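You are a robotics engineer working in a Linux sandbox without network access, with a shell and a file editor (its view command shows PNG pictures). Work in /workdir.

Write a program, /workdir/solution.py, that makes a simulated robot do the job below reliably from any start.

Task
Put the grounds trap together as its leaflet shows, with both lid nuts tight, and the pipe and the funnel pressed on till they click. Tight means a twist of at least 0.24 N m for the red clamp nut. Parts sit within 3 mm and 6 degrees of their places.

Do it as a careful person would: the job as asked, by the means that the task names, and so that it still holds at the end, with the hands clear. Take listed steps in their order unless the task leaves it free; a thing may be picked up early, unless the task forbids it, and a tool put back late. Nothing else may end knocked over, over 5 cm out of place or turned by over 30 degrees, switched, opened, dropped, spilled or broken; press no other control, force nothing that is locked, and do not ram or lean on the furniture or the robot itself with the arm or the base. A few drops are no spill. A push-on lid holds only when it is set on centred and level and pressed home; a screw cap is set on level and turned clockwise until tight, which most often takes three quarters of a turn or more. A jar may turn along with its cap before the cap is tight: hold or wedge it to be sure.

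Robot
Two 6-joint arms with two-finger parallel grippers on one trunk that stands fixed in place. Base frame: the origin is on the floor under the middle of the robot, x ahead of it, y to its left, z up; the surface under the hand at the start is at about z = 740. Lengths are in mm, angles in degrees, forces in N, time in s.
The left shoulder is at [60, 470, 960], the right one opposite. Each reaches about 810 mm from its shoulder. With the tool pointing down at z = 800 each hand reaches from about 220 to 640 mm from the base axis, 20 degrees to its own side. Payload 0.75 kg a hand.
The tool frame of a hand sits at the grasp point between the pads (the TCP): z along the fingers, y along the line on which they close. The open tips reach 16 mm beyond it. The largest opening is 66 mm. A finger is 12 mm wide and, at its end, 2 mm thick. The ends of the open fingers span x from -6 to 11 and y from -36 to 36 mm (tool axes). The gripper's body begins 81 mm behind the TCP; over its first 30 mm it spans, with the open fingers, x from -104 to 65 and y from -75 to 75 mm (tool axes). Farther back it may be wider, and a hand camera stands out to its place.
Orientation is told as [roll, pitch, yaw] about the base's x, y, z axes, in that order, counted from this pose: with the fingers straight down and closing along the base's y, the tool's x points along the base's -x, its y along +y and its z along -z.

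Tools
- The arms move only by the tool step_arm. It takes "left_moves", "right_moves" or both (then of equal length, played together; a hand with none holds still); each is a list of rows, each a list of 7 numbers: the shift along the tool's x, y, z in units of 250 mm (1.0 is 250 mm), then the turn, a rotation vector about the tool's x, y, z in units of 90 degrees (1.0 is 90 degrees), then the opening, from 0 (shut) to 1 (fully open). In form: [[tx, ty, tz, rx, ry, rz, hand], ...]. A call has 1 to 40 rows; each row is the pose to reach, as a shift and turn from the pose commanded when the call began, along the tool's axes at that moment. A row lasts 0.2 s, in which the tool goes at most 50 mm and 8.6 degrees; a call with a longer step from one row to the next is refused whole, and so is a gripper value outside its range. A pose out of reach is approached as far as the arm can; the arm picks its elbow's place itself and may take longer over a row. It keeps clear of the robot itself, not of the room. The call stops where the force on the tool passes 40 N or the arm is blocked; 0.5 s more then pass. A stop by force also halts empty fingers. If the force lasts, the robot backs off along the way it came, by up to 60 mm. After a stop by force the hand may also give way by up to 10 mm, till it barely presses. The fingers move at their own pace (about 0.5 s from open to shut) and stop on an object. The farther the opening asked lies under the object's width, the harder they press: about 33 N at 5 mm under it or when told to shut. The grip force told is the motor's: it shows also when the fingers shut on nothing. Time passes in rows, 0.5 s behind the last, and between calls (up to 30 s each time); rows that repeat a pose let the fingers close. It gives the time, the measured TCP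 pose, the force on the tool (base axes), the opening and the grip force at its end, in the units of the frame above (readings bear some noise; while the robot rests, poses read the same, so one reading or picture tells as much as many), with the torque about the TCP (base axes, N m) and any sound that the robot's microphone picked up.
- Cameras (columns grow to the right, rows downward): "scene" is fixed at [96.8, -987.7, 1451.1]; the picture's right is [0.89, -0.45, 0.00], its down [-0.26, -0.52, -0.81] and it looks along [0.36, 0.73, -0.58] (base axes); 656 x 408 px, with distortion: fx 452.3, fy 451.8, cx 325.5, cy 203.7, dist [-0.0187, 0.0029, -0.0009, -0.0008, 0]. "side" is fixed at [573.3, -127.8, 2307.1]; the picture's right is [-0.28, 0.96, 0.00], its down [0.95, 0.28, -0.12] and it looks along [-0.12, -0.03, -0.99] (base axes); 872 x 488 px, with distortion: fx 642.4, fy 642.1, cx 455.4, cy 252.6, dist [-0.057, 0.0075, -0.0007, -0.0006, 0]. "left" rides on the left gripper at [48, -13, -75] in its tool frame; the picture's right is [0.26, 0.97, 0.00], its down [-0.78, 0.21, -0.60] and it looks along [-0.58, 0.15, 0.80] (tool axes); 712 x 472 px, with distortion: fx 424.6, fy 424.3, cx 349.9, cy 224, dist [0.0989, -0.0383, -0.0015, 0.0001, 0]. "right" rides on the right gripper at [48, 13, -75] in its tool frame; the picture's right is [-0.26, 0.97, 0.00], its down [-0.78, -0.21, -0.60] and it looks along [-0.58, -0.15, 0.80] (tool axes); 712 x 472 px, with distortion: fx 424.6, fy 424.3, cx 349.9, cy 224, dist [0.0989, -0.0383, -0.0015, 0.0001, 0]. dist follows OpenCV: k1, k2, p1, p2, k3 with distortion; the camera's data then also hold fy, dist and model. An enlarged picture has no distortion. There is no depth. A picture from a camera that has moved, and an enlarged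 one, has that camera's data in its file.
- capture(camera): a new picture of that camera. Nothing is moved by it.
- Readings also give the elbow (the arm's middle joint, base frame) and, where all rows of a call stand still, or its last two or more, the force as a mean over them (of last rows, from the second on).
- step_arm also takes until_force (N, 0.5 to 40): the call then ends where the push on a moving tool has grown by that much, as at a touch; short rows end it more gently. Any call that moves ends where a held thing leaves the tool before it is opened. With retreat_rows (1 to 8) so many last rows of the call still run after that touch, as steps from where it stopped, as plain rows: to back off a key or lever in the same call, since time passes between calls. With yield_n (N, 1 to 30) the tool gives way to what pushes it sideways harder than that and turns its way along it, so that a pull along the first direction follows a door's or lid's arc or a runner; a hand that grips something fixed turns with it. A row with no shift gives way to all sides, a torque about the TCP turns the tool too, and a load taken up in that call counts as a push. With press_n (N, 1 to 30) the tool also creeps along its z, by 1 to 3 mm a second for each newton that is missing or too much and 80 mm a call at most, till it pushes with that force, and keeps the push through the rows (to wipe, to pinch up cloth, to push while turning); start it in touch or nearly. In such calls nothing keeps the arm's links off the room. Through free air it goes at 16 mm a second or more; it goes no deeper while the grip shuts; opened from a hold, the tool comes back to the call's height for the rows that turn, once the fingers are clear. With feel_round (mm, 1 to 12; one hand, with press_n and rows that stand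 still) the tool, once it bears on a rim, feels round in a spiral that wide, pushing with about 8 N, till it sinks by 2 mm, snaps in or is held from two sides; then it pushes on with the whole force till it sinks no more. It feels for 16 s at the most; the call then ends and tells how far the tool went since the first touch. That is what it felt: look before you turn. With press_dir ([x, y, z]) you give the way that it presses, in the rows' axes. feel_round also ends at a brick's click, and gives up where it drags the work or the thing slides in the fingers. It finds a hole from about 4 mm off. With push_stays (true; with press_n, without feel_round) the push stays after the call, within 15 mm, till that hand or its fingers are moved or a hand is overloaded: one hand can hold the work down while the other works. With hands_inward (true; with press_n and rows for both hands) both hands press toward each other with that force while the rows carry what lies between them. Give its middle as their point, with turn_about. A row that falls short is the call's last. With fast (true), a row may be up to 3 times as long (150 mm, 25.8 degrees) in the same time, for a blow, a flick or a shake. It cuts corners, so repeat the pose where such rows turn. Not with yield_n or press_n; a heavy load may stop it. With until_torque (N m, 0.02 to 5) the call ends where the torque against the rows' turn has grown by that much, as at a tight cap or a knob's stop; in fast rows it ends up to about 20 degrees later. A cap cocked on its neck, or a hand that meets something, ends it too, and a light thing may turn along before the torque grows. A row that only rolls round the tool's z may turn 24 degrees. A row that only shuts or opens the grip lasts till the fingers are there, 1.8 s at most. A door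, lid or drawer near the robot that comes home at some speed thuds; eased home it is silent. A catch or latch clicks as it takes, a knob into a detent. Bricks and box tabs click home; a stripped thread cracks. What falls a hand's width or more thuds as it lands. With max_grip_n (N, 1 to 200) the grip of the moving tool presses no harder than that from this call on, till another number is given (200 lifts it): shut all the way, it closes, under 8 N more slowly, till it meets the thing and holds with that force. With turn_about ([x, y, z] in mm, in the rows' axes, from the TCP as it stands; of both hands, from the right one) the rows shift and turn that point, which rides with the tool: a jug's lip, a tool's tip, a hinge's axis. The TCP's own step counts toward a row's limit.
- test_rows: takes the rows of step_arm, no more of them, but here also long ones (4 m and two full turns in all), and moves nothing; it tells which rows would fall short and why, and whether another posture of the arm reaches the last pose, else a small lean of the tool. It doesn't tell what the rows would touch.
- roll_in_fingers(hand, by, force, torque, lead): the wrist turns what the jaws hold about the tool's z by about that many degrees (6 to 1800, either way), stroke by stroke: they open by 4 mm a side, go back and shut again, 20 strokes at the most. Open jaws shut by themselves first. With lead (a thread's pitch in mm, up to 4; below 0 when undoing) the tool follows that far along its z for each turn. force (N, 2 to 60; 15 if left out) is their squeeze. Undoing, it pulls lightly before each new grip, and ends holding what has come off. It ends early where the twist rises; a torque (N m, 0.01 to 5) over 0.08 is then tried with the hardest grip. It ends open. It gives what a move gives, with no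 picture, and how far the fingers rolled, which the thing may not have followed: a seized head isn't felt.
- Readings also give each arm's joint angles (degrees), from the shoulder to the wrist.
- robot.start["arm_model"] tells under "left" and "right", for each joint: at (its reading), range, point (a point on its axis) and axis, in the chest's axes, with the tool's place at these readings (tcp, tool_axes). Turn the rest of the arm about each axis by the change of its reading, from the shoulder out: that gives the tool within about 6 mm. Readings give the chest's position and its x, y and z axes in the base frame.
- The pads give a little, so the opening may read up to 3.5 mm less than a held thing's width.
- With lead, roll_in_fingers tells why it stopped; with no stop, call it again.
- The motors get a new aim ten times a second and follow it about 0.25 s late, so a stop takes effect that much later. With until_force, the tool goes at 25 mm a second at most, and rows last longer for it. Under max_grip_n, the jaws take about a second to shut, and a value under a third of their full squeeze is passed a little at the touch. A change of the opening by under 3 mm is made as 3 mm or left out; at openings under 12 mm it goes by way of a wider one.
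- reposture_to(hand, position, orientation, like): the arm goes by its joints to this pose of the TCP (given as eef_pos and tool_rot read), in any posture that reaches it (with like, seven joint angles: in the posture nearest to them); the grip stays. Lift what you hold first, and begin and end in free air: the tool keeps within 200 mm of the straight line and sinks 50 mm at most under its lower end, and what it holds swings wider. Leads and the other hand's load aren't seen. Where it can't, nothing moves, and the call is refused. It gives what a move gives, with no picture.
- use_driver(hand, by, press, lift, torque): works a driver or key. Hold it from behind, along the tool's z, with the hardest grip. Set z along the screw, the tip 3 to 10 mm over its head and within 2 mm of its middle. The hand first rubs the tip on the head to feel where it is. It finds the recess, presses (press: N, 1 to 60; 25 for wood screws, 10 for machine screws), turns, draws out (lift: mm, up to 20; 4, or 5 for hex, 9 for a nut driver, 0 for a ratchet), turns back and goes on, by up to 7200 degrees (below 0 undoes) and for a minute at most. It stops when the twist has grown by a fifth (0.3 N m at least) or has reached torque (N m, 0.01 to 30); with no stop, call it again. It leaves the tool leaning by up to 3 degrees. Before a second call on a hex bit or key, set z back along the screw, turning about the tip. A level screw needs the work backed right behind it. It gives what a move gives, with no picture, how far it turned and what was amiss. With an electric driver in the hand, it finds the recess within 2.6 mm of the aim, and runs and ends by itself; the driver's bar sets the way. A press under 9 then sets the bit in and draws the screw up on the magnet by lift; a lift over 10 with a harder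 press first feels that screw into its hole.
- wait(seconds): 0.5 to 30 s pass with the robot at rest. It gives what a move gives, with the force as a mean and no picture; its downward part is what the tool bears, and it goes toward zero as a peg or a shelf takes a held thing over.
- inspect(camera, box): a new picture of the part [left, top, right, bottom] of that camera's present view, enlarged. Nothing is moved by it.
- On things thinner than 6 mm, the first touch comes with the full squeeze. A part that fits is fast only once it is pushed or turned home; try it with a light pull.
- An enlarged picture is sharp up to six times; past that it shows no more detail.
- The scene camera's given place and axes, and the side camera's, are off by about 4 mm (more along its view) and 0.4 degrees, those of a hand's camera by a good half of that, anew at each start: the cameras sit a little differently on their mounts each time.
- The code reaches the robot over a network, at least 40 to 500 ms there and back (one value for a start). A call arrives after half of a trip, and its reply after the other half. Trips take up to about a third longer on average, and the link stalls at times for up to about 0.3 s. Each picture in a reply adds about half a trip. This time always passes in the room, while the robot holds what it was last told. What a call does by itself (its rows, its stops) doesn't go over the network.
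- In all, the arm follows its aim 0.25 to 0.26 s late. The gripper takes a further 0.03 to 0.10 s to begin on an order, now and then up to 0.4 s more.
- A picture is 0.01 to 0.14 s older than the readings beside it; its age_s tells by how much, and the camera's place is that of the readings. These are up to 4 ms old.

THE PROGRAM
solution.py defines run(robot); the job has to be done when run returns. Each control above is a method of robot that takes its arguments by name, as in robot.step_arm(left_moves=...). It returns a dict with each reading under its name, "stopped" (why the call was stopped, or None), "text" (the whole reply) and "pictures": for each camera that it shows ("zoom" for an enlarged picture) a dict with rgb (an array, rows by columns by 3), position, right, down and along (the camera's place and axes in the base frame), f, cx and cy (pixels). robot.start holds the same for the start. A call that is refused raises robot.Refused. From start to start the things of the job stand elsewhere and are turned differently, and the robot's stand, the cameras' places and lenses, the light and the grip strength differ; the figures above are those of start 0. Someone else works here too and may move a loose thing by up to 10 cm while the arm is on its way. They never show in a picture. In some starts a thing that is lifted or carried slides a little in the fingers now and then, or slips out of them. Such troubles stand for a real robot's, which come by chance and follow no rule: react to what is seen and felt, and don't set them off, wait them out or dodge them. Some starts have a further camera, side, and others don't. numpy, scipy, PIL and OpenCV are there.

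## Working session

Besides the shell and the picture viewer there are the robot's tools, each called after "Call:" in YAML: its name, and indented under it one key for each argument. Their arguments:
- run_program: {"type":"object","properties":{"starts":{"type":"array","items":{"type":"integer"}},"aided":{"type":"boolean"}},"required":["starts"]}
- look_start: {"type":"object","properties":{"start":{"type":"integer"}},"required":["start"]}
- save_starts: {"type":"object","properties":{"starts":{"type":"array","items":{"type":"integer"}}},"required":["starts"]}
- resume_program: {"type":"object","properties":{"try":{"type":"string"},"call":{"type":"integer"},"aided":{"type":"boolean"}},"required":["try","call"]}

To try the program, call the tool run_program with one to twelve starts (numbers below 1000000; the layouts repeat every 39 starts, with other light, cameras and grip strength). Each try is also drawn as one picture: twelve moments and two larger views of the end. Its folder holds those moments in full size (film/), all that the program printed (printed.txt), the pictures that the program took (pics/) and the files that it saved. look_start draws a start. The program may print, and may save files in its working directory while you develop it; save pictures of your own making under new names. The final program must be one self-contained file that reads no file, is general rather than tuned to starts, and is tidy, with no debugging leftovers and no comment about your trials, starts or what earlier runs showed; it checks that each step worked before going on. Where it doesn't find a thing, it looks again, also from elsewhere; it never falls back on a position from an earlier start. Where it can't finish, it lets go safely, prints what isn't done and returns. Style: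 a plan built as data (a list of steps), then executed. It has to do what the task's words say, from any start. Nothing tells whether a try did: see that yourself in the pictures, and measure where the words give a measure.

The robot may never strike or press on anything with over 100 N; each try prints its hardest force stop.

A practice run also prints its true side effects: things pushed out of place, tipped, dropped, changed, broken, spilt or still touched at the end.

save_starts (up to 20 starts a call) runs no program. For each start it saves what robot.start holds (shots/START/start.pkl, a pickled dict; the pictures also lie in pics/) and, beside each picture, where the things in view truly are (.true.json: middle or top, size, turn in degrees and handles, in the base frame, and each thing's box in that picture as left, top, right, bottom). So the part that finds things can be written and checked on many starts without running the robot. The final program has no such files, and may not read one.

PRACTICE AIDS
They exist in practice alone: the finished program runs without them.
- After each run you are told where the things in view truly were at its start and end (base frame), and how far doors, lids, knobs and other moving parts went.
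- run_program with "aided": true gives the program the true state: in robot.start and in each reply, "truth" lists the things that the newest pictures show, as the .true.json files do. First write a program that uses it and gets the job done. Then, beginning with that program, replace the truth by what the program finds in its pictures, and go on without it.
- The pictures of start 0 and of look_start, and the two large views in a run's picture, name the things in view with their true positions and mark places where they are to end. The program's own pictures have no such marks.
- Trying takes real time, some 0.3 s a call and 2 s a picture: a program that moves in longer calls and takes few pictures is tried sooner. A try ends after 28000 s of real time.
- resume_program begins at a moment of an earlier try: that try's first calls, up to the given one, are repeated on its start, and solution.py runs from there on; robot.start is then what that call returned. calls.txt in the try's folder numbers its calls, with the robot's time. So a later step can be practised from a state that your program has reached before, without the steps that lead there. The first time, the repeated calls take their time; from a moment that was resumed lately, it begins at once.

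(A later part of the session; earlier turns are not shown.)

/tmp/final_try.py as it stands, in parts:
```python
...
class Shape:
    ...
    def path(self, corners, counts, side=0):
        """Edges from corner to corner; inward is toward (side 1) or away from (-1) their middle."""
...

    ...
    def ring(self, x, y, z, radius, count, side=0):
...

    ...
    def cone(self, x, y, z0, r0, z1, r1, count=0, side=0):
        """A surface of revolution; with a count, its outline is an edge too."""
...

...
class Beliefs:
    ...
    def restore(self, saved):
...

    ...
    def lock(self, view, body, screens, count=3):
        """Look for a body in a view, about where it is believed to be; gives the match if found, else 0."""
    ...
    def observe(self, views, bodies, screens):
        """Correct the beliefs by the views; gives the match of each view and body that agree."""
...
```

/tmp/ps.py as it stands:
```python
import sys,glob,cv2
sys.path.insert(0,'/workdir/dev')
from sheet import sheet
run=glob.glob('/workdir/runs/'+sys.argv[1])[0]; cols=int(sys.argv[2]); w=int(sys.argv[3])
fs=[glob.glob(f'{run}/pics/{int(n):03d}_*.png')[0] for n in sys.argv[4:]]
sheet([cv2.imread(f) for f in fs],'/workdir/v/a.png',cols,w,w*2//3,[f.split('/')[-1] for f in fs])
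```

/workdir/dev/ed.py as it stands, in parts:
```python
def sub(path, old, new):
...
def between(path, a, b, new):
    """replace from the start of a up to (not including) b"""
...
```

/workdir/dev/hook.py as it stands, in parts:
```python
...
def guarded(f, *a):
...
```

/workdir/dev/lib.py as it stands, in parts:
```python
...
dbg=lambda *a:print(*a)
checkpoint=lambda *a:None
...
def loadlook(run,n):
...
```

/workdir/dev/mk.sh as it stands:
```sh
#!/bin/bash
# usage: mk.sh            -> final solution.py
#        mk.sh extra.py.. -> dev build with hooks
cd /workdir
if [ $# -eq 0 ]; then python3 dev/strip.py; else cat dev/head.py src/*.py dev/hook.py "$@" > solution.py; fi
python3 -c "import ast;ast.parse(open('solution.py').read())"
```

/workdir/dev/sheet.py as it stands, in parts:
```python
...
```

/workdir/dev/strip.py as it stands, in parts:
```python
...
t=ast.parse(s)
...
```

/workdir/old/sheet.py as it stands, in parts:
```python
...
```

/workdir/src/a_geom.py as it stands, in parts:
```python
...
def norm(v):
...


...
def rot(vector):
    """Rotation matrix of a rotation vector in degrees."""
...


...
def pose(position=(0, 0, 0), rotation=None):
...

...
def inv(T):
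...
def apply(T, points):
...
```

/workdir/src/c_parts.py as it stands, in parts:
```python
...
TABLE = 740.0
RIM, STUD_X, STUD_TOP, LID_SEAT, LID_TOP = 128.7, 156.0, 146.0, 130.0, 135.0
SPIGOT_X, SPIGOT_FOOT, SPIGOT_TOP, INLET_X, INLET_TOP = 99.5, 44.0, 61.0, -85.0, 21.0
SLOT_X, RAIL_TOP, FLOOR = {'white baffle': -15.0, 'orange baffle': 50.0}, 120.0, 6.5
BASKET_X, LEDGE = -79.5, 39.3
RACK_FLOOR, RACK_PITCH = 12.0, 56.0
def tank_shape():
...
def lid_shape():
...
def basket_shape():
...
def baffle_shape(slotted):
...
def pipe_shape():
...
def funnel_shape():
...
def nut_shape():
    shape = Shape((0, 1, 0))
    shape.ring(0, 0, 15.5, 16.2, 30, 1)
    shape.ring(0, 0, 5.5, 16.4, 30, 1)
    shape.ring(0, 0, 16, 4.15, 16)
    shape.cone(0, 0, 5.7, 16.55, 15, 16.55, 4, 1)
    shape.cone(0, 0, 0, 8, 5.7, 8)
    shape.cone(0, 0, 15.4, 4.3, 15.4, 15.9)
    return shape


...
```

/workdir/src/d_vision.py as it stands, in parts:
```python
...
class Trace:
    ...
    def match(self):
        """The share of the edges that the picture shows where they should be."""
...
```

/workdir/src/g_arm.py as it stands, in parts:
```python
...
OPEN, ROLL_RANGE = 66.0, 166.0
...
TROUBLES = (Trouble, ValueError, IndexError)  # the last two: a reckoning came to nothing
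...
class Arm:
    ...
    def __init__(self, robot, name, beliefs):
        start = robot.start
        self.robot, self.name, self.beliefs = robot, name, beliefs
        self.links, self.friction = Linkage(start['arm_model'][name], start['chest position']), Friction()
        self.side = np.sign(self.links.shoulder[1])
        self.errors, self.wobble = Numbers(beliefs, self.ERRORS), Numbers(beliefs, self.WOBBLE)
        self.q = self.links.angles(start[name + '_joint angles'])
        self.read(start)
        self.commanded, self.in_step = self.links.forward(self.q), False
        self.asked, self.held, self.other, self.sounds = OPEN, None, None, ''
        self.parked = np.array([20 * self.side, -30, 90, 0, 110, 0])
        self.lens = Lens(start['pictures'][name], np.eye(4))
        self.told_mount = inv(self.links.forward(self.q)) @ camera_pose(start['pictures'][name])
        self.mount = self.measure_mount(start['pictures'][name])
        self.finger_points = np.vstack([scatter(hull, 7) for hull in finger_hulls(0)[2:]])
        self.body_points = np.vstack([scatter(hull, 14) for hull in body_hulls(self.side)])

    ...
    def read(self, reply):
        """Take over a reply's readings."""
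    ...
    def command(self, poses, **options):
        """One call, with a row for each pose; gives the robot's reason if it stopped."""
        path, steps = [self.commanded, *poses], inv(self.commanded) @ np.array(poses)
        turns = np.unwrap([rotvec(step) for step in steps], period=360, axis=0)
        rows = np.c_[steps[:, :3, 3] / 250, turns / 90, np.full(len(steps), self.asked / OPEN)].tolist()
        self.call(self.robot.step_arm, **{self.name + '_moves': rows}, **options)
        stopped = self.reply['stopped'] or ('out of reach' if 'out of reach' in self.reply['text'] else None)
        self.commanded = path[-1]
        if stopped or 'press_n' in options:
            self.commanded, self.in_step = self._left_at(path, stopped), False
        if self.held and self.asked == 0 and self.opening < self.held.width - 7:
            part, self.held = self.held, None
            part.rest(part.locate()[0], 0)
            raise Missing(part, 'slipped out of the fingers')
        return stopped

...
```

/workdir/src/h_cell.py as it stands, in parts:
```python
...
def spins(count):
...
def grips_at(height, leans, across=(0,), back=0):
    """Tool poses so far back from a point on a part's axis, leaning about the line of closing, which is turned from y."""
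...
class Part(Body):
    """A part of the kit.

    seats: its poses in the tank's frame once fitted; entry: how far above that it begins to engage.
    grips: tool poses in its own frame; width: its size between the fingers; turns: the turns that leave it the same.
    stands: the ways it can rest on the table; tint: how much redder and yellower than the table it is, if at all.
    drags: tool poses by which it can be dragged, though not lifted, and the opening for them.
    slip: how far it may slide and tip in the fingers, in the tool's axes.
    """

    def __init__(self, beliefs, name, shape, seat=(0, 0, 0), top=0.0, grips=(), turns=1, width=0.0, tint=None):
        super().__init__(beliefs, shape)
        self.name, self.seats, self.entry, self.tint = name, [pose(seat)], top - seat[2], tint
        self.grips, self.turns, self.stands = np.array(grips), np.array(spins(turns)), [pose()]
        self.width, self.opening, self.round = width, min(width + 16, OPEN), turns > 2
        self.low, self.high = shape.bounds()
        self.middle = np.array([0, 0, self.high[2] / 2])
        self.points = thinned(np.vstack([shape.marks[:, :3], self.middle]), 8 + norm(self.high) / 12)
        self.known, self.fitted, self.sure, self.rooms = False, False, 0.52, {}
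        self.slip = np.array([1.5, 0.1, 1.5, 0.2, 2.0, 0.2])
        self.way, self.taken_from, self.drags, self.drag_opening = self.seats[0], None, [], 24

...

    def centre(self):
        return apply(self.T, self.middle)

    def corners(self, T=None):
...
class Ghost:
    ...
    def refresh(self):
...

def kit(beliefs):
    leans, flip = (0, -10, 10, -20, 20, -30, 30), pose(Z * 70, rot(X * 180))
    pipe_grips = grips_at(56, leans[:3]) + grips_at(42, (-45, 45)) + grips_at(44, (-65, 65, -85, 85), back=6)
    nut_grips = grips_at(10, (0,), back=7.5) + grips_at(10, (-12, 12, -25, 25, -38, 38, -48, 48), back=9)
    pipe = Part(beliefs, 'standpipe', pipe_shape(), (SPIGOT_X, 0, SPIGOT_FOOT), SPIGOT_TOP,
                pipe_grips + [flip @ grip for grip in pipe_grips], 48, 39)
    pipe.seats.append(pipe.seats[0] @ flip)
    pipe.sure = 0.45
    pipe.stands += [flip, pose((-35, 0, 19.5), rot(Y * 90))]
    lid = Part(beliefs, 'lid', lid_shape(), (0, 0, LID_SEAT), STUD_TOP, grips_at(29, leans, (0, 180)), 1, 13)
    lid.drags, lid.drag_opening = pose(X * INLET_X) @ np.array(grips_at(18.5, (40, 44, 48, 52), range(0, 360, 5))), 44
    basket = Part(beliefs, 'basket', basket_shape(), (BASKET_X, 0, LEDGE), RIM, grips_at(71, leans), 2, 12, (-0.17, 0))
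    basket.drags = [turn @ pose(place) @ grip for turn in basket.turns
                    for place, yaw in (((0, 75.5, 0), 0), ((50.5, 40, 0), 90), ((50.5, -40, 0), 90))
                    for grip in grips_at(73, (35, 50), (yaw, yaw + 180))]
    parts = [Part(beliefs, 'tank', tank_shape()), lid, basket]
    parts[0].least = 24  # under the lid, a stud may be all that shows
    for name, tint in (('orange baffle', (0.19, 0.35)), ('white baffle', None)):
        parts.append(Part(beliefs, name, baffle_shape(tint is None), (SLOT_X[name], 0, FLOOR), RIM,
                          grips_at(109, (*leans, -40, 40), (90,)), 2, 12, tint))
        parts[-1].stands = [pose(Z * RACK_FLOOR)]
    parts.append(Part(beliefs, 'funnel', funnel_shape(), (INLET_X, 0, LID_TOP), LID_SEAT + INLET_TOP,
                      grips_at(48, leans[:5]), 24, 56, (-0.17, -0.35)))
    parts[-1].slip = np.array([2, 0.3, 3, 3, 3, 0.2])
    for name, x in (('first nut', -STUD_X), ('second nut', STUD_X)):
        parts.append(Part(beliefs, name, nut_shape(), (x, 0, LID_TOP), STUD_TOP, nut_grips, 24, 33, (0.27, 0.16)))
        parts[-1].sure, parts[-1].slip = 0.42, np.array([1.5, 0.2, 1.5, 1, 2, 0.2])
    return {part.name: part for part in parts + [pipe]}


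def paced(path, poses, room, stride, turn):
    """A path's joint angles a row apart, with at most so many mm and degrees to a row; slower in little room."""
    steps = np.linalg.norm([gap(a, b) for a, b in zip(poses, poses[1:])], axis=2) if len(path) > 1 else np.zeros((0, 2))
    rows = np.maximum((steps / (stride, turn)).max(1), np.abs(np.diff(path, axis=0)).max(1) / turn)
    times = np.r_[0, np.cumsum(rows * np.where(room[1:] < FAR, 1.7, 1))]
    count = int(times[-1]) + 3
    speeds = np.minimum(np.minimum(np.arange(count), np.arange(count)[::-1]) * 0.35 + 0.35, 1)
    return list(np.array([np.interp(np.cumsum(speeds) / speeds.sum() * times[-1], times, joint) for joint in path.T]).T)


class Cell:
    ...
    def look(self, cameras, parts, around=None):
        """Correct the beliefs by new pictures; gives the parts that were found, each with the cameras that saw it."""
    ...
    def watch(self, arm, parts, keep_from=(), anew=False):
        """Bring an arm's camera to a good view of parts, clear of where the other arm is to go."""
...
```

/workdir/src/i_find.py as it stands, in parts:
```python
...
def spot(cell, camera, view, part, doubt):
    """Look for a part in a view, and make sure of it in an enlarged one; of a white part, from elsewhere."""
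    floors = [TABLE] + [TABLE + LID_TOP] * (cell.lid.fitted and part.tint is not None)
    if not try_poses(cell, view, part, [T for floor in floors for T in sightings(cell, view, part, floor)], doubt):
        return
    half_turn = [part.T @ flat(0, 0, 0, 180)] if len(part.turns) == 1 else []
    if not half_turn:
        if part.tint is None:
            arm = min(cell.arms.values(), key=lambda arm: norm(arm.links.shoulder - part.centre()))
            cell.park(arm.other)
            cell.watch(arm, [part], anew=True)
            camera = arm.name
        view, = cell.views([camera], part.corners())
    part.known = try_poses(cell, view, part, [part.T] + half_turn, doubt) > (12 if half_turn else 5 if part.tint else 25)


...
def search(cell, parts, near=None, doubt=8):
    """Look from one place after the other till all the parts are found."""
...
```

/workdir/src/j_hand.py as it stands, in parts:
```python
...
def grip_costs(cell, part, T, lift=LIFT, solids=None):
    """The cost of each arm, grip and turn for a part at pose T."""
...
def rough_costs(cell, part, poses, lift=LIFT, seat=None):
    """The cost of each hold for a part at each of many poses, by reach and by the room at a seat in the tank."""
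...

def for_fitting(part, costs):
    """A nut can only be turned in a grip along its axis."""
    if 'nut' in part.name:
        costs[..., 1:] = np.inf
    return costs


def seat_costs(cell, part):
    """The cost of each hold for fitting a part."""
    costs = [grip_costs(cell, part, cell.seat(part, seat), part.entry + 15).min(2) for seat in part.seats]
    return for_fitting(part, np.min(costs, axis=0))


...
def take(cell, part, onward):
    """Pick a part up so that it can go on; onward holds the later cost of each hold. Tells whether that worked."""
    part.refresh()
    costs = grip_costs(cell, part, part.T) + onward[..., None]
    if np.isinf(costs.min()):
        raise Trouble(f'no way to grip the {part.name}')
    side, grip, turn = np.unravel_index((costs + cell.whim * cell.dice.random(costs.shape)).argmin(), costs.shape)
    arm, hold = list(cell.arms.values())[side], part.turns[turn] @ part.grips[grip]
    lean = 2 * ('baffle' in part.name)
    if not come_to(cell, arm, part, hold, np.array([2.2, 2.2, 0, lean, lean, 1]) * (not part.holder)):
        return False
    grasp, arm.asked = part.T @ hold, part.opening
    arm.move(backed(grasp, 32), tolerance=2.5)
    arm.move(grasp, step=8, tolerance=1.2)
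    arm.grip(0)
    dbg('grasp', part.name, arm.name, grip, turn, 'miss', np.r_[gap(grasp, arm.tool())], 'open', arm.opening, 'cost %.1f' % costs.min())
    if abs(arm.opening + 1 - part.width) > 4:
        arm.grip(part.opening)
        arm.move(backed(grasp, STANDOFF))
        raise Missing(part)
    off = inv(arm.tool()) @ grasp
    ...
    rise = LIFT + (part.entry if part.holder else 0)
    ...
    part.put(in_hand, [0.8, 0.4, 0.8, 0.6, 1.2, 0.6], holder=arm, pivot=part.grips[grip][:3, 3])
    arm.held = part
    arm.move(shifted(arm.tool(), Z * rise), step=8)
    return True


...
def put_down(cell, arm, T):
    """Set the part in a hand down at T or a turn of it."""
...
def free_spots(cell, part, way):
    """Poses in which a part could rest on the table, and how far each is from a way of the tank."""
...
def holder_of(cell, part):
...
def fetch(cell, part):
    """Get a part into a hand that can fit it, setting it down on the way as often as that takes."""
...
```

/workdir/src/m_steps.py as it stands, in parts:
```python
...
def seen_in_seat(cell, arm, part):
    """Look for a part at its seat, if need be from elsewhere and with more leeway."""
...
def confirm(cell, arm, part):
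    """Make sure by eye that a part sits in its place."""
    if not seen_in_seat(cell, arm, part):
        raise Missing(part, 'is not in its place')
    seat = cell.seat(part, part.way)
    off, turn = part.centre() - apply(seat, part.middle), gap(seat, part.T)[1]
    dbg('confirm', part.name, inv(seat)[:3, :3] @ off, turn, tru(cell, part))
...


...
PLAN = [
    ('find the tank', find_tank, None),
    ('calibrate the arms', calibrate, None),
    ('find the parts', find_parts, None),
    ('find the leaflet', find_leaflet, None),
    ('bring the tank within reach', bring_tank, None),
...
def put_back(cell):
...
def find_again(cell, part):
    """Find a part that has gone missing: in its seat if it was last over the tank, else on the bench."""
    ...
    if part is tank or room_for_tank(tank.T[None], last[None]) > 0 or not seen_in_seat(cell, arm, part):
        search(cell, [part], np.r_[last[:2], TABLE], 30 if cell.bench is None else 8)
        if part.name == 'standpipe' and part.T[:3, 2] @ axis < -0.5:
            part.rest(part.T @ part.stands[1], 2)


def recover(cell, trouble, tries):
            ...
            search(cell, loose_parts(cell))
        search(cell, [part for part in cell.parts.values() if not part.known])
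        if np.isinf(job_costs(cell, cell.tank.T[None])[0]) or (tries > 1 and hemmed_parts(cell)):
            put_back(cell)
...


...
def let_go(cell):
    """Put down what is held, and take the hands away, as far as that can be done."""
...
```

```bash
cd /workdir && cat > /tmp/e.py <<'E'
import sys; sys.path.insert(0,'dev')
from ed import *
sub('h_cell.py',"""    grips: tool poses in its own frame; width: its size between the fingers; turns: the turns that leave it the same.
    stands: the ways it can rest on the table; tint: how much redder and yellower than the table it is, if at all.
""","""    grips: tool poses in its own frame, of which so many as fitting will do to fit it; widths: its size in each.
    stands: the ways it rests on the table; tumbles: further ones after a fall; turns: the turns that leave it the same.
    tint: how much redder and yellower than the table it is, if at all.
""")
sub('h_cell.py',"""        self.grips, self.turns, self.stands = np.array(grips), np.array(spins(turns)), [pose()]
""","""        self.grips, self.widths, self.fitting = np.array(grips), np.full(len(grips), width), len(grips)
        self.turns, self.stands, self.tumbles = np.array(spins(turns)), [pose()], []
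""")
sub('h_cell.py',"""    def centre(self):
""","""    def may_have_fallen(self):
        self.stands, self.tumbles = self.stands + self.tumbles, []

    def centre(self):
""")
between('h_cell.py',"def kit(beliefs):","def paced(",'''def upended(height):
    return pose(Z * height, rot(X * 180))


def make_pipe(beliefs):
    grips = grips_at(56, LEANS[:3]) + grips_at(42, (-45, 45)) + grips_at(44, (-65, 65, -85, 85), back=6)
    pipe = Part(beliefs, 'standpipe', pipe_shape(), (SPIGOT_X, 0, SPIGOT_FOOT), SPIGOT_TOP,
                grips + [upended(70) @ grip for grip in grips], 48, 39)
    pipe.seats.append(pipe.seats[0] @ upended(70))
    pipe.stands += [upended(70), pose((-35, 0, 19.5), rot(Y * 90))]
    pipe.sure = 0.45
    return pipe


def make_lid(beliefs):
    lid = Part(beliefs, 'lid', lid_shape(), (0, 0, LID_SEAT), STUD_TOP, grips_at(29, LEANS, (0, 180)), 1, 13)
    lid.drags, lid.drag_opening = pose(X * INLET_X) @ np.array(grips_at(18.5, (40, 44, 48, 52), range(0, 360, 5))), 44
    return lid


def make_basket(beliefs):
    basket = Part(beliefs, 'basket', basket_shape(), (BASKET_X, 0, LEDGE), RIM, grips_at(71, LEANS), 2, 12, (-0.17, 0))
    basket.drags = [turn @ pose(place) @ grip for turn in basket.turns
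                    for place, yaw in (((0, 75.5, 0), 0), ((50.5, 40, 0), 90), ((50.5, -40, 0), 90))
                    for grip in grips_at(73, (35, 50), (yaw, yaw + 180))]
    return basket


def make_baffle(beliefs, name, tint=None):
    baffle = Part(beliefs, name, baffle_shape(tint is None), (SLOT_X[name], 0, FLOOR), RIM,
                  grips_at(109, (*LEANS, -40, 40), (90,)), 2, 12, tint)
    baffle.stands = [pose(Z * RACK_FLOOR)]
    if tint is None:
        baffle.enough = 0.6  # half of its edges match even where it is taken to be some slots off
    return baffle


def make_funnel(beliefs):
    by_rim, by_neck = grips_at(48, (*LEANS[:5], -38, 38)), grips_at(8, (-128, 128), back=7)
    funnel = Part(beliefs, 'funnel', funnel_shape(), (INLET_X, 0, LID_TOP), LID_SEAT + INLET_TOP,
                  by_rim + by_neck, 24, 56, (-0.17, -0.35))
    funnel.widths[len(by_rim):], funnel.fitting = 33, 5
    funnel.tumbles = [upended(50), pose((-24.2, 0, 16.1), rot(Y * 76))]
    funnel.slip = np.array([2, 0.3, 3, 3, 3, 0.2])
    return funnel


def make_nut(beliefs, name, x):
    """A nut can only be turned in a grip along its axis."""
    grips = grips_at(10, (0,), back=7.5) + grips_at(10, (-12, 12, -25, 25, -38, 38, -48, 48), back=9)
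    nut = Part(beliefs, name, nut_shape(), (x, 0, LID_TOP), STUD_TOP,
               grips + grips_at(9, (-140, 140, -160, 160), back=10), 24, 33, (0.27, 0.16))
    nut.tumbles = [upended(16), pose((-8, 0, 16.2), rot(Y * 90))]
    nut.fitting, nut.sure, nut.slip = 1, 0.42, np.array([1.5, 0.2, 1.5, 1, 2, 0.2])
    return nut


def kit(beliefs):
    tank = Part(beliefs, 'tank', tank_shape())
    tank.least = 24  # under the lid, a stud may be all that shows
    parts = [tank, make_lid(beliefs), make_basket(beliefs), make_baffle(beliefs, 'orange baffle', (0.19, 0.35)),
             make_baffle(beliefs, 'white baffle'), make_funnel(beliefs), make_nut(beliefs, 'first nut', -STUD_X),
             make_nut(beliefs, 'second nut', STUD_X), make_pipe(beliefs)]
    return {part.name: part for part in parts}


''')
between('j_hand.py',"def for_fitting(part, costs):","def seat_costs(",'''def for_fitting(part, costs):
    costs[..., part.fitting:] = np.inf
    return costs


''')
sub('j_hand.py',"if abs(arm.opening + 1 - part.width) > 4:","if abs(arm.opening + 1 - part.widths[grip]) > 4:")
sub('j_hand.py',"    arm.held = part\n","    arm.held, arm.span = part, part.widths[grip]\n")
sub('g_arm.py',"self.opening < self.held.width - 7:","self.opening < self.span - 7:")
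sub('g_arm.py',"self.asked, self.held, self.other, self.sounds = OPEN, None, None, ''","self.asked, self.held, self.span, self.other, self.sounds = OPEN, None, 0, None, ''")
sub('m_steps.py',"""not seen_in_seat(cell, arm, part):
        search(cell, [part], np""","""not seen_in_seat(cell, arm, part):
        if part.taken_from is not None:
            part.may_have_fallen()
        search(cell, [part], np""")
sub('m_steps.py',"""        search(cell, [part for part in cell.parts.values() if not part.known])
        if np.isinf""","""        lost = [part for part in cell.parts.values() if not part.known]
        for part in lost:
            part.may_have_fallen()
        search(cell, lost)
        if np.isinf""")
sub('i_find.py',"        if part.tint is None:\n            arm = min","        if part.tint is None or camera in cell.cameras:\n            arm = min")
sub('i_find.py',"make sure of it in an enlarged one; of a white part, from elsewhere.","make sure of it in an enlarged one; from elsewhere if it is white or far off.")
E
sed -n 1,14p src/h_cell.py; cat dev/ed.py; python3 /tmp/e.py
```

```text
# ----------------------------------------------------------------------------------------------
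# The cell: the parts and where they go, what is in the way, and looking
# ----------------------------------------------------------------------------------------------

FAR = 40.0
BENCH = (-290.0, -800.0), (412.0, 272.0)  # the free part of the bench, seen from the white baffle in its rack


def spins(count):
    return [flat(0, 0, 0, 360 * k / count) for k in range(count)]


def sub(path, old, new):
    path='/workdir/src/'+path if '/' not in path else path
    s=open(path).read()
    assert s.count(old)==1, (path, old, s.count(old))
    open(path,'w').write(s.replace(old,new))
def between(path, a, b, new):
    """replace from the start of a up to (not including) b"""
    path='/workdir/src/'+path
    s=open(path).read(); assert s.count(a)==1,(a,s.count(a)); i=s.index(a); j=s.index(b,i+1) if b else len(s)
    open(path,'w').write(s[:i]+new+s[j:])
```

```bash
cd /workdir && cat > /tmp/e.py <<'E'
import sys; sys.path.insert(0,'dev')
from ed import *
sub('h_cell.py',"FAR = 40.0\n","FAR = 40.0\nLEANS = (0, -10, 10, -20, 20, -30, 30)\n")
sub('c_parts.py',"""    shape.cone(0, 0, 5.7, 16.55, 15, 16.55, 4, 1)
    shape.cone(0, 0, 0, 8, 5.7, 8)
    shape.cone(0, 0, 15.4, 4.3, 15.4, 15.9)
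""","""    shape.ring(0, 0, 0, 4.15, 16)
    shape.cone(0, 0, 5.7, 16.55, 15, 16.55, 4, 1)
    shape.cone(0, 0, 0, 8, 5.7, 8)
    shape.cone(0, 0, 15.4, 4.3, 15.4, 15.9)
    shape.cone(0, 0, 0.6, 4.3, 0.6, 8)
""")
E
python3 /tmp/e.py; cat > dev/x_fall.py <<'E'


def lay(cell, part, stand):
    """dev: bring a part into a given stand on a free spot"""
    stands = part.stands
    for _ in range(3):
        part.refresh()
        part.stands = [stand]
        spots, room = free_spots(cell, part, [cell.tank.T])
        part.stands = stands
        spots = spots[room > 50]
        now = grip_costs(cell, part, part.T).min(2)
        costs = rough_costs(cell, part, spots)
        totals = (now + costs).min((1, 2)) + np.linalg.norm(spots[:, :3, 3] - part.T[:3, 3], axis=1) / 100
        k = totals.argmin()
        dbg('lay', part.name, totals[k], spots[k][:3, 3])
        if take(cell, part, grip_costs(cell, part, spots[k]).min(2)):
            put_down(cell, holder_of(cell, part), spots[k])
            return


def refind(cell, part):
    before = part.T
    find_again(cell, part)
    dbg('REFOUND', part.name, part.centre(), part.T[:3, 2], 'was', apply(before, part.middle), before[:3, 2],
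        [(t['middle'], t.get('tilt')) for (n, k), t in cell.robot.truth.items() if part.name.split()[-1] in n])
    for _ in range(2):
        arm = min(cell.arms.values(), key=lambda arm: norm(arm.links.shoulder - part.centre()))
        cell.watch(arm, [part], anew=True)
        cell.look([arm.name], [part], part.corners())


def fall_test(cell, part):
    up, side = part.tumbles or part.stands[1:]
    lay(cell, part, side)
    refind(cell, part)
    lay(cell, part, up)
    refind(cell, part)
    arm = fetch(cell, part)
    dbg('FETCHED', part.name, inv(part.value)[:3, 2])
    put_back(cell)
    refind(cell, part)


PLAN[5:] = [('fall', fall_test, 'first nut'), ('fall', fall_test, 'funnel')]
def carry_out(cell, step, part):
    checkpoint(cell, 'step %s' % step.__name__)
    try:
        step(cell, *[cell.parts[part]] if part else [])
    except TROUBLES as t:
        dbg('TROUBLE', _tb.format_exc()); print(t)
        let_go(cell)
    return True
E
dev/mk.sh dev/x_fall.py; cat > /tmp/a.py <<'E'
exec(open('/workdir/dev/lib.py').read())
import re
# old vs new nut shape on saved looks; white baffle on 2062
for run in ['045_start2054','045_start2060','045_start2065']:
  for l in open(f'/workdir/runs/{run}/dbg.txt'):
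    m=re.match(r'\[(\d+)\] look.*(first|second)',l)
    if not m: continue
    out=[]
    for new in (0,1):
        cell,views,bodies,screens=loadlook(run,int(m[1])); nut=bodies[-1]
        if new: nut.shape=nut_shape()
        r=cell.beliefs.observe(views,bodies,screens); out.append((nut.T[:3,3].copy(),[round(r.get((v,nut),0),2) for v in views]))
    print(run[-4:],m[1],out[0][1],out[1][1],(out[0][0]-out[1][0]).round(1),end=' | ')
  print()
for count in (3,6):
  for en in (0.4,0.6):
    cell,views,bodies,screens=loadlook('045_start2062',204); b=bodies[0]; b.enough=en
    print(count,en,cell.beliefs.lock(views[0],b,screens,count),b.centre())
E
timeout 500 python3 /tmp/a.py
```

```text
2054 70 [0.68] [0.68] [-0. -0.  0.] | 2054 85 [0.69] [0.67] [ 0. -0. -0.] | 2054 313 [0.62] [0.62] [-0. -0. -0.] | 2054 322 [0.63, 0.71] [0.63, 0.71] [0. 0. 0.] | 2054 325 [0.64, 0.71] [0.62, 0.71] [-0. -0.  0.] | 2054 330 [0.66, 0.7] [0.66, 0.7] [0. 0. 0.] | 2054 333 [0.57, 0.74] [0.57, 0.74] [-0.  0. -0.] | 2054 362 [0.47, 0.72] [0.47, 0.7] [ 0. -0. -0.] | 2054 364 [0.65] [0.63] [0. 0. 0.] | 2054 377 [0.69, 0.62] [0.69, 0.62] [0. 0. 0.] | 2054 380 [0.67, 0.67] [0.67, 0.66] [ 0. -0.  0.] | 2054 385 [0.7, 0.65] [0.7, 0.64] [-0. -0.  0.] | 2054 388 [0.71, 0] [0.71, 0] [0. 0. 0.] | 2054 418 [0.65, 0.55] [0.63, 0.54] [-0. -0.  0.] | 
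2060 73 [0.69] [0.65] [0. 0. 0.] | 2060 325 [0.6] [0.59] [-0. -0.  0.] | 2060 335 [0.68, 0.61] [0.68, 0.61] [ 0.  0. -0.] | 2060 338 [0.66, 0.66] [0.66, 0.65] [-0.  0. -0.] | 2060 346 [0.67, 0.62] [0.67, 0.6] [-0. -0. -0.] | 2060 349 [0.66, 0] [0.66, 0] [0. 0. 0.] | 2060 377 [0.69, 0.52] [0.66, 0.52] [-0.  0. -0.] | 2060 379 [0.63] [0.64] [-0. -0. -0.] | 2060 388 [0.73, 0.59] [0.73, 0.59] [0. 0. 0.] | 2060 391 [0.71, 0.63] [0.71, 0.63] [ 0. -0.  0.] | 2060 396 [0.71, 0.63] [0.71, 0.63] [0. 0. 0.] | 2060 399 [0.69, 0] [0.69, 0] [0. 0. 0.] | 2060 427 [0.69, 0.63] [0.67, 0.63] [-0. -0.  0.] | 
2065 49 [0.67] [0.67] [-0.  0. -0.] | 2065 232 [0.68] [0.67] [ 0.  0. -0.] | 2065 244 [0.69, 0.68] [0.69, 0.68] [0. 0. 0.] | 2065 247 [0.67, 0.67] [0.67, 0.67] [-0. -0. -0.] | 2065 252 [0.67, 0.67] [0.67, 0.66] [ 0. -0. -0.] | 2065 259 [0.71, 0.54] [0.71, 0.54] [0. 0. 0.] | 2065 262 [0.69, 0.7] [0.69, 0.7] [ 0. -0.  0.] | 2065 266 [0.66, 0.61] [0.66, 0.61] [0. 0. 0.] | 2065 269 [0.68, 0] [0.68, 0] [ 0. -0.  0.] | 2065 295 [0.65, 0.56] [0.63, 0.57] [0. 0. 0.] | 2065 298 [0.65] [0.63] [ 0. -0. -0.] | 2065 308 [0.66, 0.72] [0.66, 0.72] [-0. -0. -0.] | 2065 311 [0.67, 0.73] [0.65, 0.73] [-0. -0. -0.] | 2065 314 [0.69, 0.74] [0.69, 0.74] [0. 0. 0.] | 2065 317 [0.7, 0.72] [0.68, 0.72] [ 0. -0. -0.] | 2065 345 [0.63, 0.67] [0.62, 0.64] [0. 0. 0.] | 
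3 0.4 0.5130683163599119 [406.95 346.62 811.55]
3 0.6 0.0 [410.38 351.9  811.54]
6 0.4 0.5130683163599119 [406.95 346.62 811.55]
6 0.6 0.0 [410.38 351.9  811.54]
```

```bash
cd /workdir && cat > /tmp/e.py <<'E'
import sys; sys.path.insert(0,'dev')
from ed import *
sub('m_steps.py',"""        search(cell, [part], np.r_[last[:2], TABLE], 30 if cell.bench is None else 8)
""","""        guides = [cell.parts['orange baffle']] * (part.name == 'white baffle')
        search(cell, guides + [part], np.r_[last[:2], TABLE], 30 if cell.bench is None else 8)
""")
E
python3 /tmp/e.py; dev/mk.sh dev/x_fall.py
```

```text
(no output)
```

Call:
run_program:
  starts: [2054,2062]
  aided: true

```text
start 2054: the program ran to its end; ended at 381 s after 138 calls; force stops 0; side effects: none; picture: runs/046_start2054/film.png
truly, at the start (base frame, mm): grounds trap tank middle [501.0, -148.0, 813.0], turned -83.0 degrees; white baffle middle [520.0, 147.0, 811.0], turned -90.0 degrees; orange baffle middle [520.0, 203.0, 811.0], turned -90.0 degrees; strainer basket middle [412.0, 302.0, 780.0], turned 87.0 degrees; trap lid middle [427.0, -464.0, 758.0], turned 168.0 degrees; white standpipe middle [683.0, 278.0, 759.0], turned 35.0 degrees; red clamp nut middle [355.0, 157.0, 748.0], turned 127.0 degrees; red clamp nut middle [333.0, -229.0, 748.0], turned -125.0 degrees; blue inlet funnel middle [319.0, -144.0, 765.0], turned -33.0 degrees; trap leaflet middle [767.0, -305.0, 873.0], turned -86.0 degrees
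truly, at the end (base frame, mm): grounds trap tank middle [321.0, 3.0, 813.0], turned -90.0 degrees; white baffle middle [520.0, 147.0, 811.0], turned -90.0 degrees; orange baffle middle [520.0, 203.0, 811.0], turned -90.0 degrees; strainer basket middle [412.0, 302.0, 780.0], turned 87.0 degrees; trap lid middle [427.0, -464.0, 758.0], turned 168.0 degrees; white standpipe middle [683.0, 278.0, 759.0], turned 35.0 degrees; red clamp nut middle [270.0, 284.0, 748.0], turned -67.0 degrees; red clamp nut middle [294.0, -318.0, 748.0], turned 10.0 degrees; blue inlet funnel middle [288.0, -577.0, 762.0], turned -37.0 degrees; fuse carton middle [390.0, -710.0, 749.0], turned -6.0 degrees; valve seat carton middle [510.0, -730.0, 748.0], turned 2.0 degrees; brown mailer left inner wall middle [408.0, -831.0, 741.0], turned to 0.0 degrees (shut 90.0, open 0.0); brown mailer left wall top middle [408.0, -865.0, 741.0], turned to 0.0 degrees (shut 90.0, open 0.0); brown mailer left front ear middle [319.0, -909.0, 741.0], turned to -0.0 degrees (shut 90.0, open 0.0); brown mailer left outer wall middle [408.0, -900.0, 741.0], turned to -0.0 degrees (shut 90.0, open 0.0)
truly, parts that move: brown mailer left inner wall turns from 90 (shut) to 0 (open) degrees: 0 at the start, 0 to 0 on the way, 0 at the end; brown mailer left wall top turns from 90 (shut) to 0 (open) degrees: 0 at the start, 0 to 0 on the way, 0 at the end; brown mailer left front ear turns from 90 (shut) to 0 (open) degrees: -0 at the start, -0 to -0 on the way, -0 at the end; brown mailer left outer wall turns from 90 (shut) to 0 (open) degrees: -0 at the start, -0 to -0 on the way, -0 at the end; brown mailer left back ear turns from 90 (shut) to 0 (open) degrees: 0 at the start, 0 to 0 on the way, 0 at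 the end
no way to grip the first nut
ion.py", line 2900, in guarded
    f(*a)
    ~^^^^
  File "solution.py", line 2750, in run
    if not carry_out(cell, step, part):
           ~~~~~~~~~^^^^^^^^^^^^^^^^^^
  File "solution.py", line 2961, in carry_out
    step(cell, *[cell.parts[part]] if part else [])
    ~~~~^^^^^^^^^^^^^^^^^^^^^^^^^^^^^^^^^^^^^^^^^^^
  File "solution.py", line 2948, in fall_test
    refind(cell, part)
    ~~~~~~^^^^^^^^^^^^
  File "solution.py", line 2938, in refind
    [(t['middle'], t.get('tilt')) for (n, k), t in cell.robot.truth.items() if part.name.split()[-1] in n])
      ~^^^^^^^^^^
KeyError: 'middle'

start 2062: the program ran to its end; ended at 341 s after 119 calls; force stops 0; side effects: none; picture: runs/046_start2062/film.png
truly, at the start (base frame, mm): grounds trap tank middle [404.0, 119.0, 813.0], turned -89.0 degrees; white baffle middle [420.0, 347.0, 811.0], turned -90.0 degrees; orange baffle middle [420.0, 403.0, 811.0], turned -90.0 degrees; strainer basket middle [316.0, 514.0, 780.0], turned -94.0 degrees; trap lid middle [341.0, -229.0, 758.0], turned 23.0 degrees; white standpipe middle [236.0, 338.0, 759.0], turned 150.0 degrees; red clamp nut middle [249.0, 224.0, 748.0], turned 107.0 degrees; red clamp nut middle [257.0, 30.0, 748.0], turned 156.0 degrees; blue inlet funnel middle [262.0, 413.0, 765.0], turned -92.0 degrees
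truly, at the end (base frame, mm): grounds trap tank middle [341.0, 59.0, 813.0], turned -115.0 degrees; white baffle middle [420.0, 347.0, 811.0], turned -90.0 degrees; orange baffle middle [420.0, 403.0, 811.0], turned -90.0 degrees; strainer basket middle [316.0, 514.0, 780.0], turned -94.0 degrees; trap lid middle [341.0, -229.0, 758.0], turned 23.0 degrees; white standpipe middle [450.0, 556.0, 760.0], turned -179.0 degrees; red clamp nut middle [517.0, 466.0, 748.0], turned -13.0 degrees; red clamp nut middle [407.0, -333.0, 757.0], turned -180.0 degrees; blue inlet funnel middle [262.0, 413.0, 765.0], turned -92.0 degrees; valve seat carton middle [410.0, -530.0, 748.0], turned 2.0 degrees; fuse carton middle [290.0, -510.0, 749.0], turned -6.0 degrees; brown mailer left inner wall middle [308.0, -631.0, 741.0], turned to 0.0 degrees (shut 90.0, open 0.0)
truly, parts that move: brown mailer left inner wall turns from 90 (shut) to 0 (open) degrees: 0 at the start, 0 to 0 on the way, 0 at the end; brown mailer left wall top turns from 90 (shut) to 0 (open) degrees: 0 at the start, 0 to 0 on the way, 0 at the end; brown mailer left back ear turns from 90 (shut) to 0 (open) degrees: 0 at the start, 0 to 0 on the way, 0 at the end; brown mailer left outer wall turns from 90 (shut) to 0 (open) degrees: -0 at the start, -0 to -0 on the way, -0 at the end; brown mailer left lid wing turns from 90 (shut) to 0 (open) degrees: 0 at the start, 0 to 0 on the way, 0 at the end
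ion.py", line 2900, in guarded
    f(*a)
    ~^^^^
  File "solution.py", line 2750, in run
    if not carry_out(cell, step, part):
           ~~~~~~~~~^^^^^^^^^^^^^^^^^^
  File "solution.py", line 2961, in carry_out
    step(cell, *[cell.parts[part]] if part else [])
    ~~~~^^^^^^^^^^^^^^^^^^^^^^^^^^^^^^^^^^^^^^^^^^^
  File "solution.py", line 2948, in fall_test
    refind(cell, part)
    ~~~~~~^^^^^^^^^^^^
  File "solution.py", line 2938, in refind
    [(t['middle'], t.get('tilt')) for (n, k), t in cell.robot.truth.items() if part.name.split()[-1] in n])
      ~^^^^^^^^^^
KeyError: 'middle'
```

```bash
cd /workdir && for s in 2054 2062; do grep -A22 'step fall_test' runs/046_start$s/dbg.txt | grep -v '^ \|Traceback' | cut -c1-170 | head -34; ls runs/046_start$s/cp_* | tr '\n' ' '; ls runs/046_start$s/pics | grep png | tail -8 | tr '\n' ' '; echo; done; grep 'baffle' runs/046_start2062/dbg.txt | tail -5; grep -n "def tru" -A14 dev/hook.py; cat dev/x_nut.py | head -20
```

```text
[120] == checkpoint step fall_test t=330 pics 29
[120] lay first nut 20.91372914965312 [294.3 279.3 756.2]
sol.Trouble: no way to grip the first nut

[122] == checkpoint step fall_test t=344 pics 29
[122] lay funnel 9.310946707680982 [ 312.1 -552.9  756.1]
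[124] look 0.2s funnel 0.81(355) d1.8/0.1
[127] grasp funnel right 5 1 miss [ 0.1 -0.8  0.2 -0.1 -0.2  0.3] open 54.0 cost 16.4
[132] put down True [ 0.8 -1.  -0.1  0.1 -0.1 -0.3] F [0.4 1.  2. ]
[137]   try funnel [ 316.  -558.3] -135 match 0.82 seen 369
[137]   try funnel [ 307.  -600.4] 120 match 0.00 seen 362
[137]   try funnel [ 267.5 -573.2] -15 match 0.00 seen 373
[137]   try funnel [ 295.1 -595.5] 180 match 0.00 seen 362
[138]   try funnel [ 313.2 -555. ] -131 match 0.72 seen 367
runs/046_start2054/cp_000.pkl runs/046_start2054/cp_006.pkl runs/046_start2054/cp_027.pkl runs/046_start2054/cp_053.pkl runs/046_start2054/cp_055.pkl runs/046_start2054/cp_120.pkl runs/046_start2054/cp_122.pkl 111_right.png 127_right.png 138_right.png 140_right.png 150_right.png 155_right.png 169_right.png 170_zoom.png 
[104] == checkpoint step fall_test t=295 pics 27
[104] lay first nut 11.50696096622948 [ 400.  -332.   756.2]
[106] look 0.2s first  0.65(194) d1.0/0.0
[109] grasp first nut right 8 12 miss [-0.2 -0.3 -1.4 -0.1  0.3 -0.1] open 32.7 cost 13.0
[114] put down False [ 1.8  0.2 -0.6  0.2 -0.3  0.1] F [-1.6 -0.4  4.3]
[118]   try first nut [ 406.9 -340.1] 0 match 0.46 seen 219
[118]   try first nut [ 406.9 -332.1] -90 match 0.63 seen 134
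[118]   try first nut [ 396.8 -316.3] -75 match 0.00 seen 135
[118]   try first nut [ 416.9 -316.3] -105 match 0.61 seen 133
[119]   try first nut [ 406.5 -329.7] 91 match 0.62 seen 133
runs/046_start2062/cp_000.pkl runs/046_start2062/cp_009.pkl runs/046_start2062/cp_026.pkl runs/046_start2062/cp_049.pkl runs/046_start2062/cp_052.pkl runs/046_start2062/cp_104.pkl 072_left.png 088_right.png 105_left.png 121_right.png 132_right.png 134_right.png 148_right.png 149_zoom.png 
[37]   try orange baffle [386.6 404.6] 164 match 0.00 seen 379
[37]   try orange baffle [476.6 428.6] 17 match 0.00 seen 475
[38]   try orange baffle [427.2 395.6] 89 match 0.78 seen 445
[39]   try white baffle [426.7 339.8] 89 match 0.67 seen 593
[39]   try white baffle [427.7 451.6] 89 match 0.00 seen 368
116:def tru(cell, part):
117-    """Truth of a part in the tank's true frame (aided runs only)."""
118-    tr = cell.robot.truth
119-    tank = next((t for t in tr.values() if t['name'] == 'grounds trap tank'), None)
120-    out = []
121-    for t in tr.values():
122-        if tank and NAMES.get(t['name']) and part.name.endswith(NAMES[t['name']]):
123-            p = apply(inv(flat(*tank['centre'][:2], TABLE, tank['yaw'])), t['centre'])
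124-            out.append('TRUE %s yaw %.1f tilt %.1f' % (p, wrap(t['yaw'] - tank['yaw']), t.get('tilt', -1)))
125-    return ' '.join(out)
126-
127-
128-def txt(arm):
129-    return [l[:200] for l in arm.reply['text'].split('\n') if not l.startswith(('left_', 'right_', 'chest', 'time', 'stops so', 'left joints', 'right joints'))]
130-

_settles, OFFS = settles, [flat(2.5, 0, 0, 0), flat(0, -2.5, 0, 0), flat(0, 1.2, 0, 0.6)]
def settles(cell, arm, at):
    part = arm.held
    if part.name == 'lid' and OFFS:
        off = OFFS.pop(0)
        ok = _settles(cell, arm, lambda h: at(h) @ part.value @ off @ inv(part.value))
        dbg('OFFSET TEST', off[:2, 3], ok, 't%.0f' % arm.reply['time'])
        return False
    return _settles(cell, arm, at)


PLAN[2:] = [('find', find_parts, None), ('lid', set_in, 'lid'), ('n1', screw_on, 'first nut'), ('n2', screw_on, 'second nut')]
```

```bash
cd /workdir && sed -n 90,115p dev/hook.py; cat runs/04[0-6]*/dbg.txt | grep 'try white' | grep -o 'match [0-9.]*' | sort | uniq -c | tr '\n' ';'; python3 /tmp/ps.py 046_start2062 2 712 148 149; cp v/a.png v/b.png
```

```text
def restore(robot, path):
    cell = _pk.load(open(path, 'rb'))
    old = cell.robot
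    spy = Spy(robot, old.calls); spy.truth, spy.pics = old.truth, old.pics
    cell.robot = spy
    for a in cell.arms.values():
        a.robot = spy
    CELL[0] = cell
    for a in cell.arms.values():
        d = np.array(robot.start[a.name + '_eef_pos']) - a.reply[a.name + '_eef_pos'], robot.start[a.name + '_opening'] - a.opening
        dbg('restored', a.name, *d)
        assert norm(d[0]) < 8 and abs(d[1]) < 3, 'replay diverged'
        a.read(robot.start)
    return cell


def finish_log():
    _pk.dump((CELL[0].robot.log, _fric), open('log.pkl', 'wb'))


NAMES = {'grounds trap tank': 'tank', 'strainer basket': 'basket', 'trap lid': 'lid', 'white standpipe': 'standpipe', 'blue inlet funnel': 'funnel',
         'white baffle': 'white baffle', 'orange baffle': 'orange baffle', 'red clamp nut': 'nut'}


    249 match 0.00;      1 match 0.42;      1 match 0.45;      1 match 0.46;      1 match 0.47;      1 match 0.51;      1 match 0.56;      1 match 0.57;      3 match 0.58;      1 match 0.59;      3 match 0.61;      2 match 0.64;      2 match 0.65;      1 match 0.66;      2 match 0.67;      2 match 0.68;      2 match 0.69;      3 match 0.70;      3 match 0.71;      1 match 0.72;      2 match 0.73;      3 match 0.74;      1 match 0.75;      2 match 0.76;      1 match 0.77;      1 match 0.79;      3 match 0.81;      2 match 0.83;      2 match 0.85;      1 match 0.88;      2 match 0.89;      1 match 0.90;      1 match 0.92;      1 match 0.95;
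```

View /workdir/v/a.png

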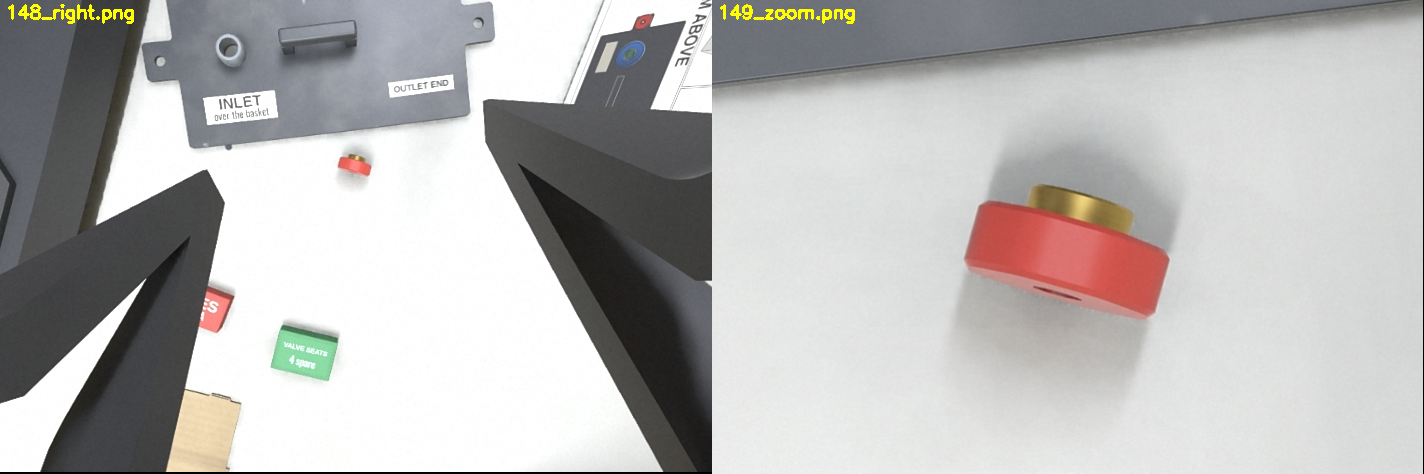

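```bash
cd /workdir && sed -n '/^class View/,/def slopes\|def sweep/p' src/d_vision.py | head -50; python3 - <<'E'
import sys; sys.path.insert(0,'dev')
from ed import *
sub('c_parts.py',"""    shape.ring(0, 0, 0, 4.15, 16)
""","""    shape.ring(0, 0, 0, 4.15, 12)
    shape.ring(0, 0, 0.2, 8.6, 20)
""")
sub('c_parts.py',"    shape.cone(0, 0, 0, 8, 5.7, 8)\n","    shape.cone(0, 0, 0, 8.6, 5.7, 8.6, 2)\n")
sub('c_parts.py',"shape.cone(0, 0, 0.6, 4.3, 0.6, 8)","shape.cone(0, 0, 0.6, 4.3, 0.6, 8.4)\n    shape.cone(0, 0, 5.9, 4.3, 5.9, 15.9)")
s=open('dev/x_fall.py').read()
s=s.replace("t['middle']","t['centre']")
s=s.replace("""        k = totals.argmin()
""","""        k = next(k for k in totals.argsort() if np.isfinite((now + grip_costs(cell, part, spots[k]).min(2)).min()))
""")
s+='''

RESUME = {2062: 'runs/046_start2062/cp_104.pkl', 2054: 'runs/046_start2054/cp_120.pkl'}
def run(robot):
    cell = restore(robot, '/workdir/' + RESUME[START])
    for n in ('first nut', 'second nut'):
        cell.parts[n].shape = nut_shape()
    def go():
        for _, step, part in PLAN[5:]:
            carry_out(cell, step, part)
    guarded(go)
'''
open('dev/x_fall.py','w').write(s)
E
echo 'START=2062' > /tmp/s.py; dev/mk.sh dev/x_fall.py /tmp/s.py
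```

```text
class View(Lens):
    """A picture; locate() gives its camera's present pose and how that depends on the beliefs."""

    BINS = 8
    TONES = np.array([[1, 1, 1], [1.5, -1.5, 0], [0.9, 0.9, -1.8]], np.float32) / 3

    def __init__(self, picture, locate):
        super().__init__(picture, locate()[0])
        self.rgb, self.locate, self.stale = picture['rgb'], locate, False
        self.free = np.ones((self.height, self.width), np.uint8)
        logs = np.log(self.rgb.astype(np.float32) + 25)
        self.tones = cv2.GaussianBlur(cv2.transform(logs, self.TONES), (0, 0), 0.6)
        steps = np.linalg.norm(self.tones[::3, 2:] - self.tones[::3, :-2], axis=2)
        self.grain = max(float(np.median(np.append(steps[steps > 0], 0))) / 2, 0.002)
        self._slopes = {}

    def refresh(self):
        self.T, self.J = self.locate()

    def sample(self, layer, pixels):
        u, v = np.rint(pixels[..., 0]).astype(int), np.rint(pixels[..., 1]).astype(int)
        return layer[np.clip(v, 0, self.height - 1), np.clip(u, 0, self.width - 1)]

    def shows(self, pixels):
        """Whether pixels lie in the picture and not on the robot."""
        return self.inside(pixels) & (self.sample(self.free, pixels) > 0)

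    def blank(self, points, margin):
        """Leave out the convex hull of points (base frame), with a margin in pixels."""
        points = (points[:, None] + points[None]).reshape(-1, 3) / 2
        local = apply(inv(self.T), points)
        if (local[:, 2] > 2).sum() > 2:
            hull = cv2.convexHull(np.rint(self.pixels(local[local[:, 2] > 2])).astype(np.int32))
            cv2.fillConvexPoly(self.free, hull, 0)
            cv2.polylines(self.free, [hull], True, 0, int(2 * min(margin, 100)) + 1)

    def slopes(self, blur):
```

Call:
resume_program:
  try: "046_start2062"
  call: 104
  aided: true

```text
start 2062: the program ran to its end; ended at 440 s after 71 calls; force stops 1, the hardest at 53 N; side effects: none; picture: runs/047_start2062/film.png
truly, at the start (base frame, mm): grounds trap tank middle [404.0, 119.0, 813.0], turned -89.0 degrees; white baffle middle [420.0, 347.0, 811.0], turned -90.0 degrees; orange baffle middle [420.0, 403.0, 811.0], turned -90.0 degrees; strainer basket middle [316.0, 514.0, 780.0], turned -94.0 degrees; trap lid middle [341.0, -229.0, 758.0], turned 23.0 degrees; white standpipe middle [236.0, 338.0, 759.0], turned 150.0 degrees; red clamp nut middle [249.0, 224.0, 748.0], turned 107.0 degrees; red clamp nut middle [257.0, 30.0, 748.0], turned 156.0 degrees; blue inlet funnel middle [262.0, 413.0, 765.0], turned -92.0 degrees
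truly, at the end (base frame, mm): grounds trap tank middle [341.0, 59.0, 813.0], turned -115.0 degrees; white baffle middle [420.0, 347.0, 811.0], turned -90.0 degrees; orange baffle middle [420.0, 403.0, 811.0], turned -90.0 degrees; strainer basket middle [316.0, 514.0, 780.0], turned -94.0 degrees; trap lid middle [341.0, -229.0, 758.0], turned 23.0 degrees; white standpipe middle [450.0, 556.0, 760.0], turned -179.0 degrees; red clamp nut middle [517.0, 466.0, 748.0], turned -13.0 degrees; red clamp nut middle [427.0, -334.0, 748.0], turned 85.0 degrees; blue inlet funnel middle [262.0, 413.0, 765.0], turned -92.0 degrees
truly, parts that move: brown mailer left inner wall turns from 90 (shut) to 0 (open) degrees: 0 at the start, 0 to 0 on the way, 0 at the end; brown mailer left wall top turns from 90 (shut) to 0 (open) degrees: 0 at the start, 0 to 0 on the way, 0 at the end; brown mailer left back ear turns from 90 (shut) to 0 (open) degrees: 0 at the start, 0 to 0 on the way, 0 at the end; brown mailer left outer wall turns from 90 (shut) to 0 (open) degrees: -0 at the start, -0 to -0 on the way, -0 at the end; brown mailer left lid wing turns from 90 (shut) to 0 (open) degrees: 0 at the start, 0 to 0 on the way, 0 at the end; brown mailer left front ear turns from 90 (shut) to 0 (open) degrees: -0 at the start, -0 to -0 on the way, -0 at the end
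the left arm was stopped: stopped in row 3 (left hand): the force on the tool passed its limit at 53 N (the readings are from after the stop); the commanded pose is now the measured one
```

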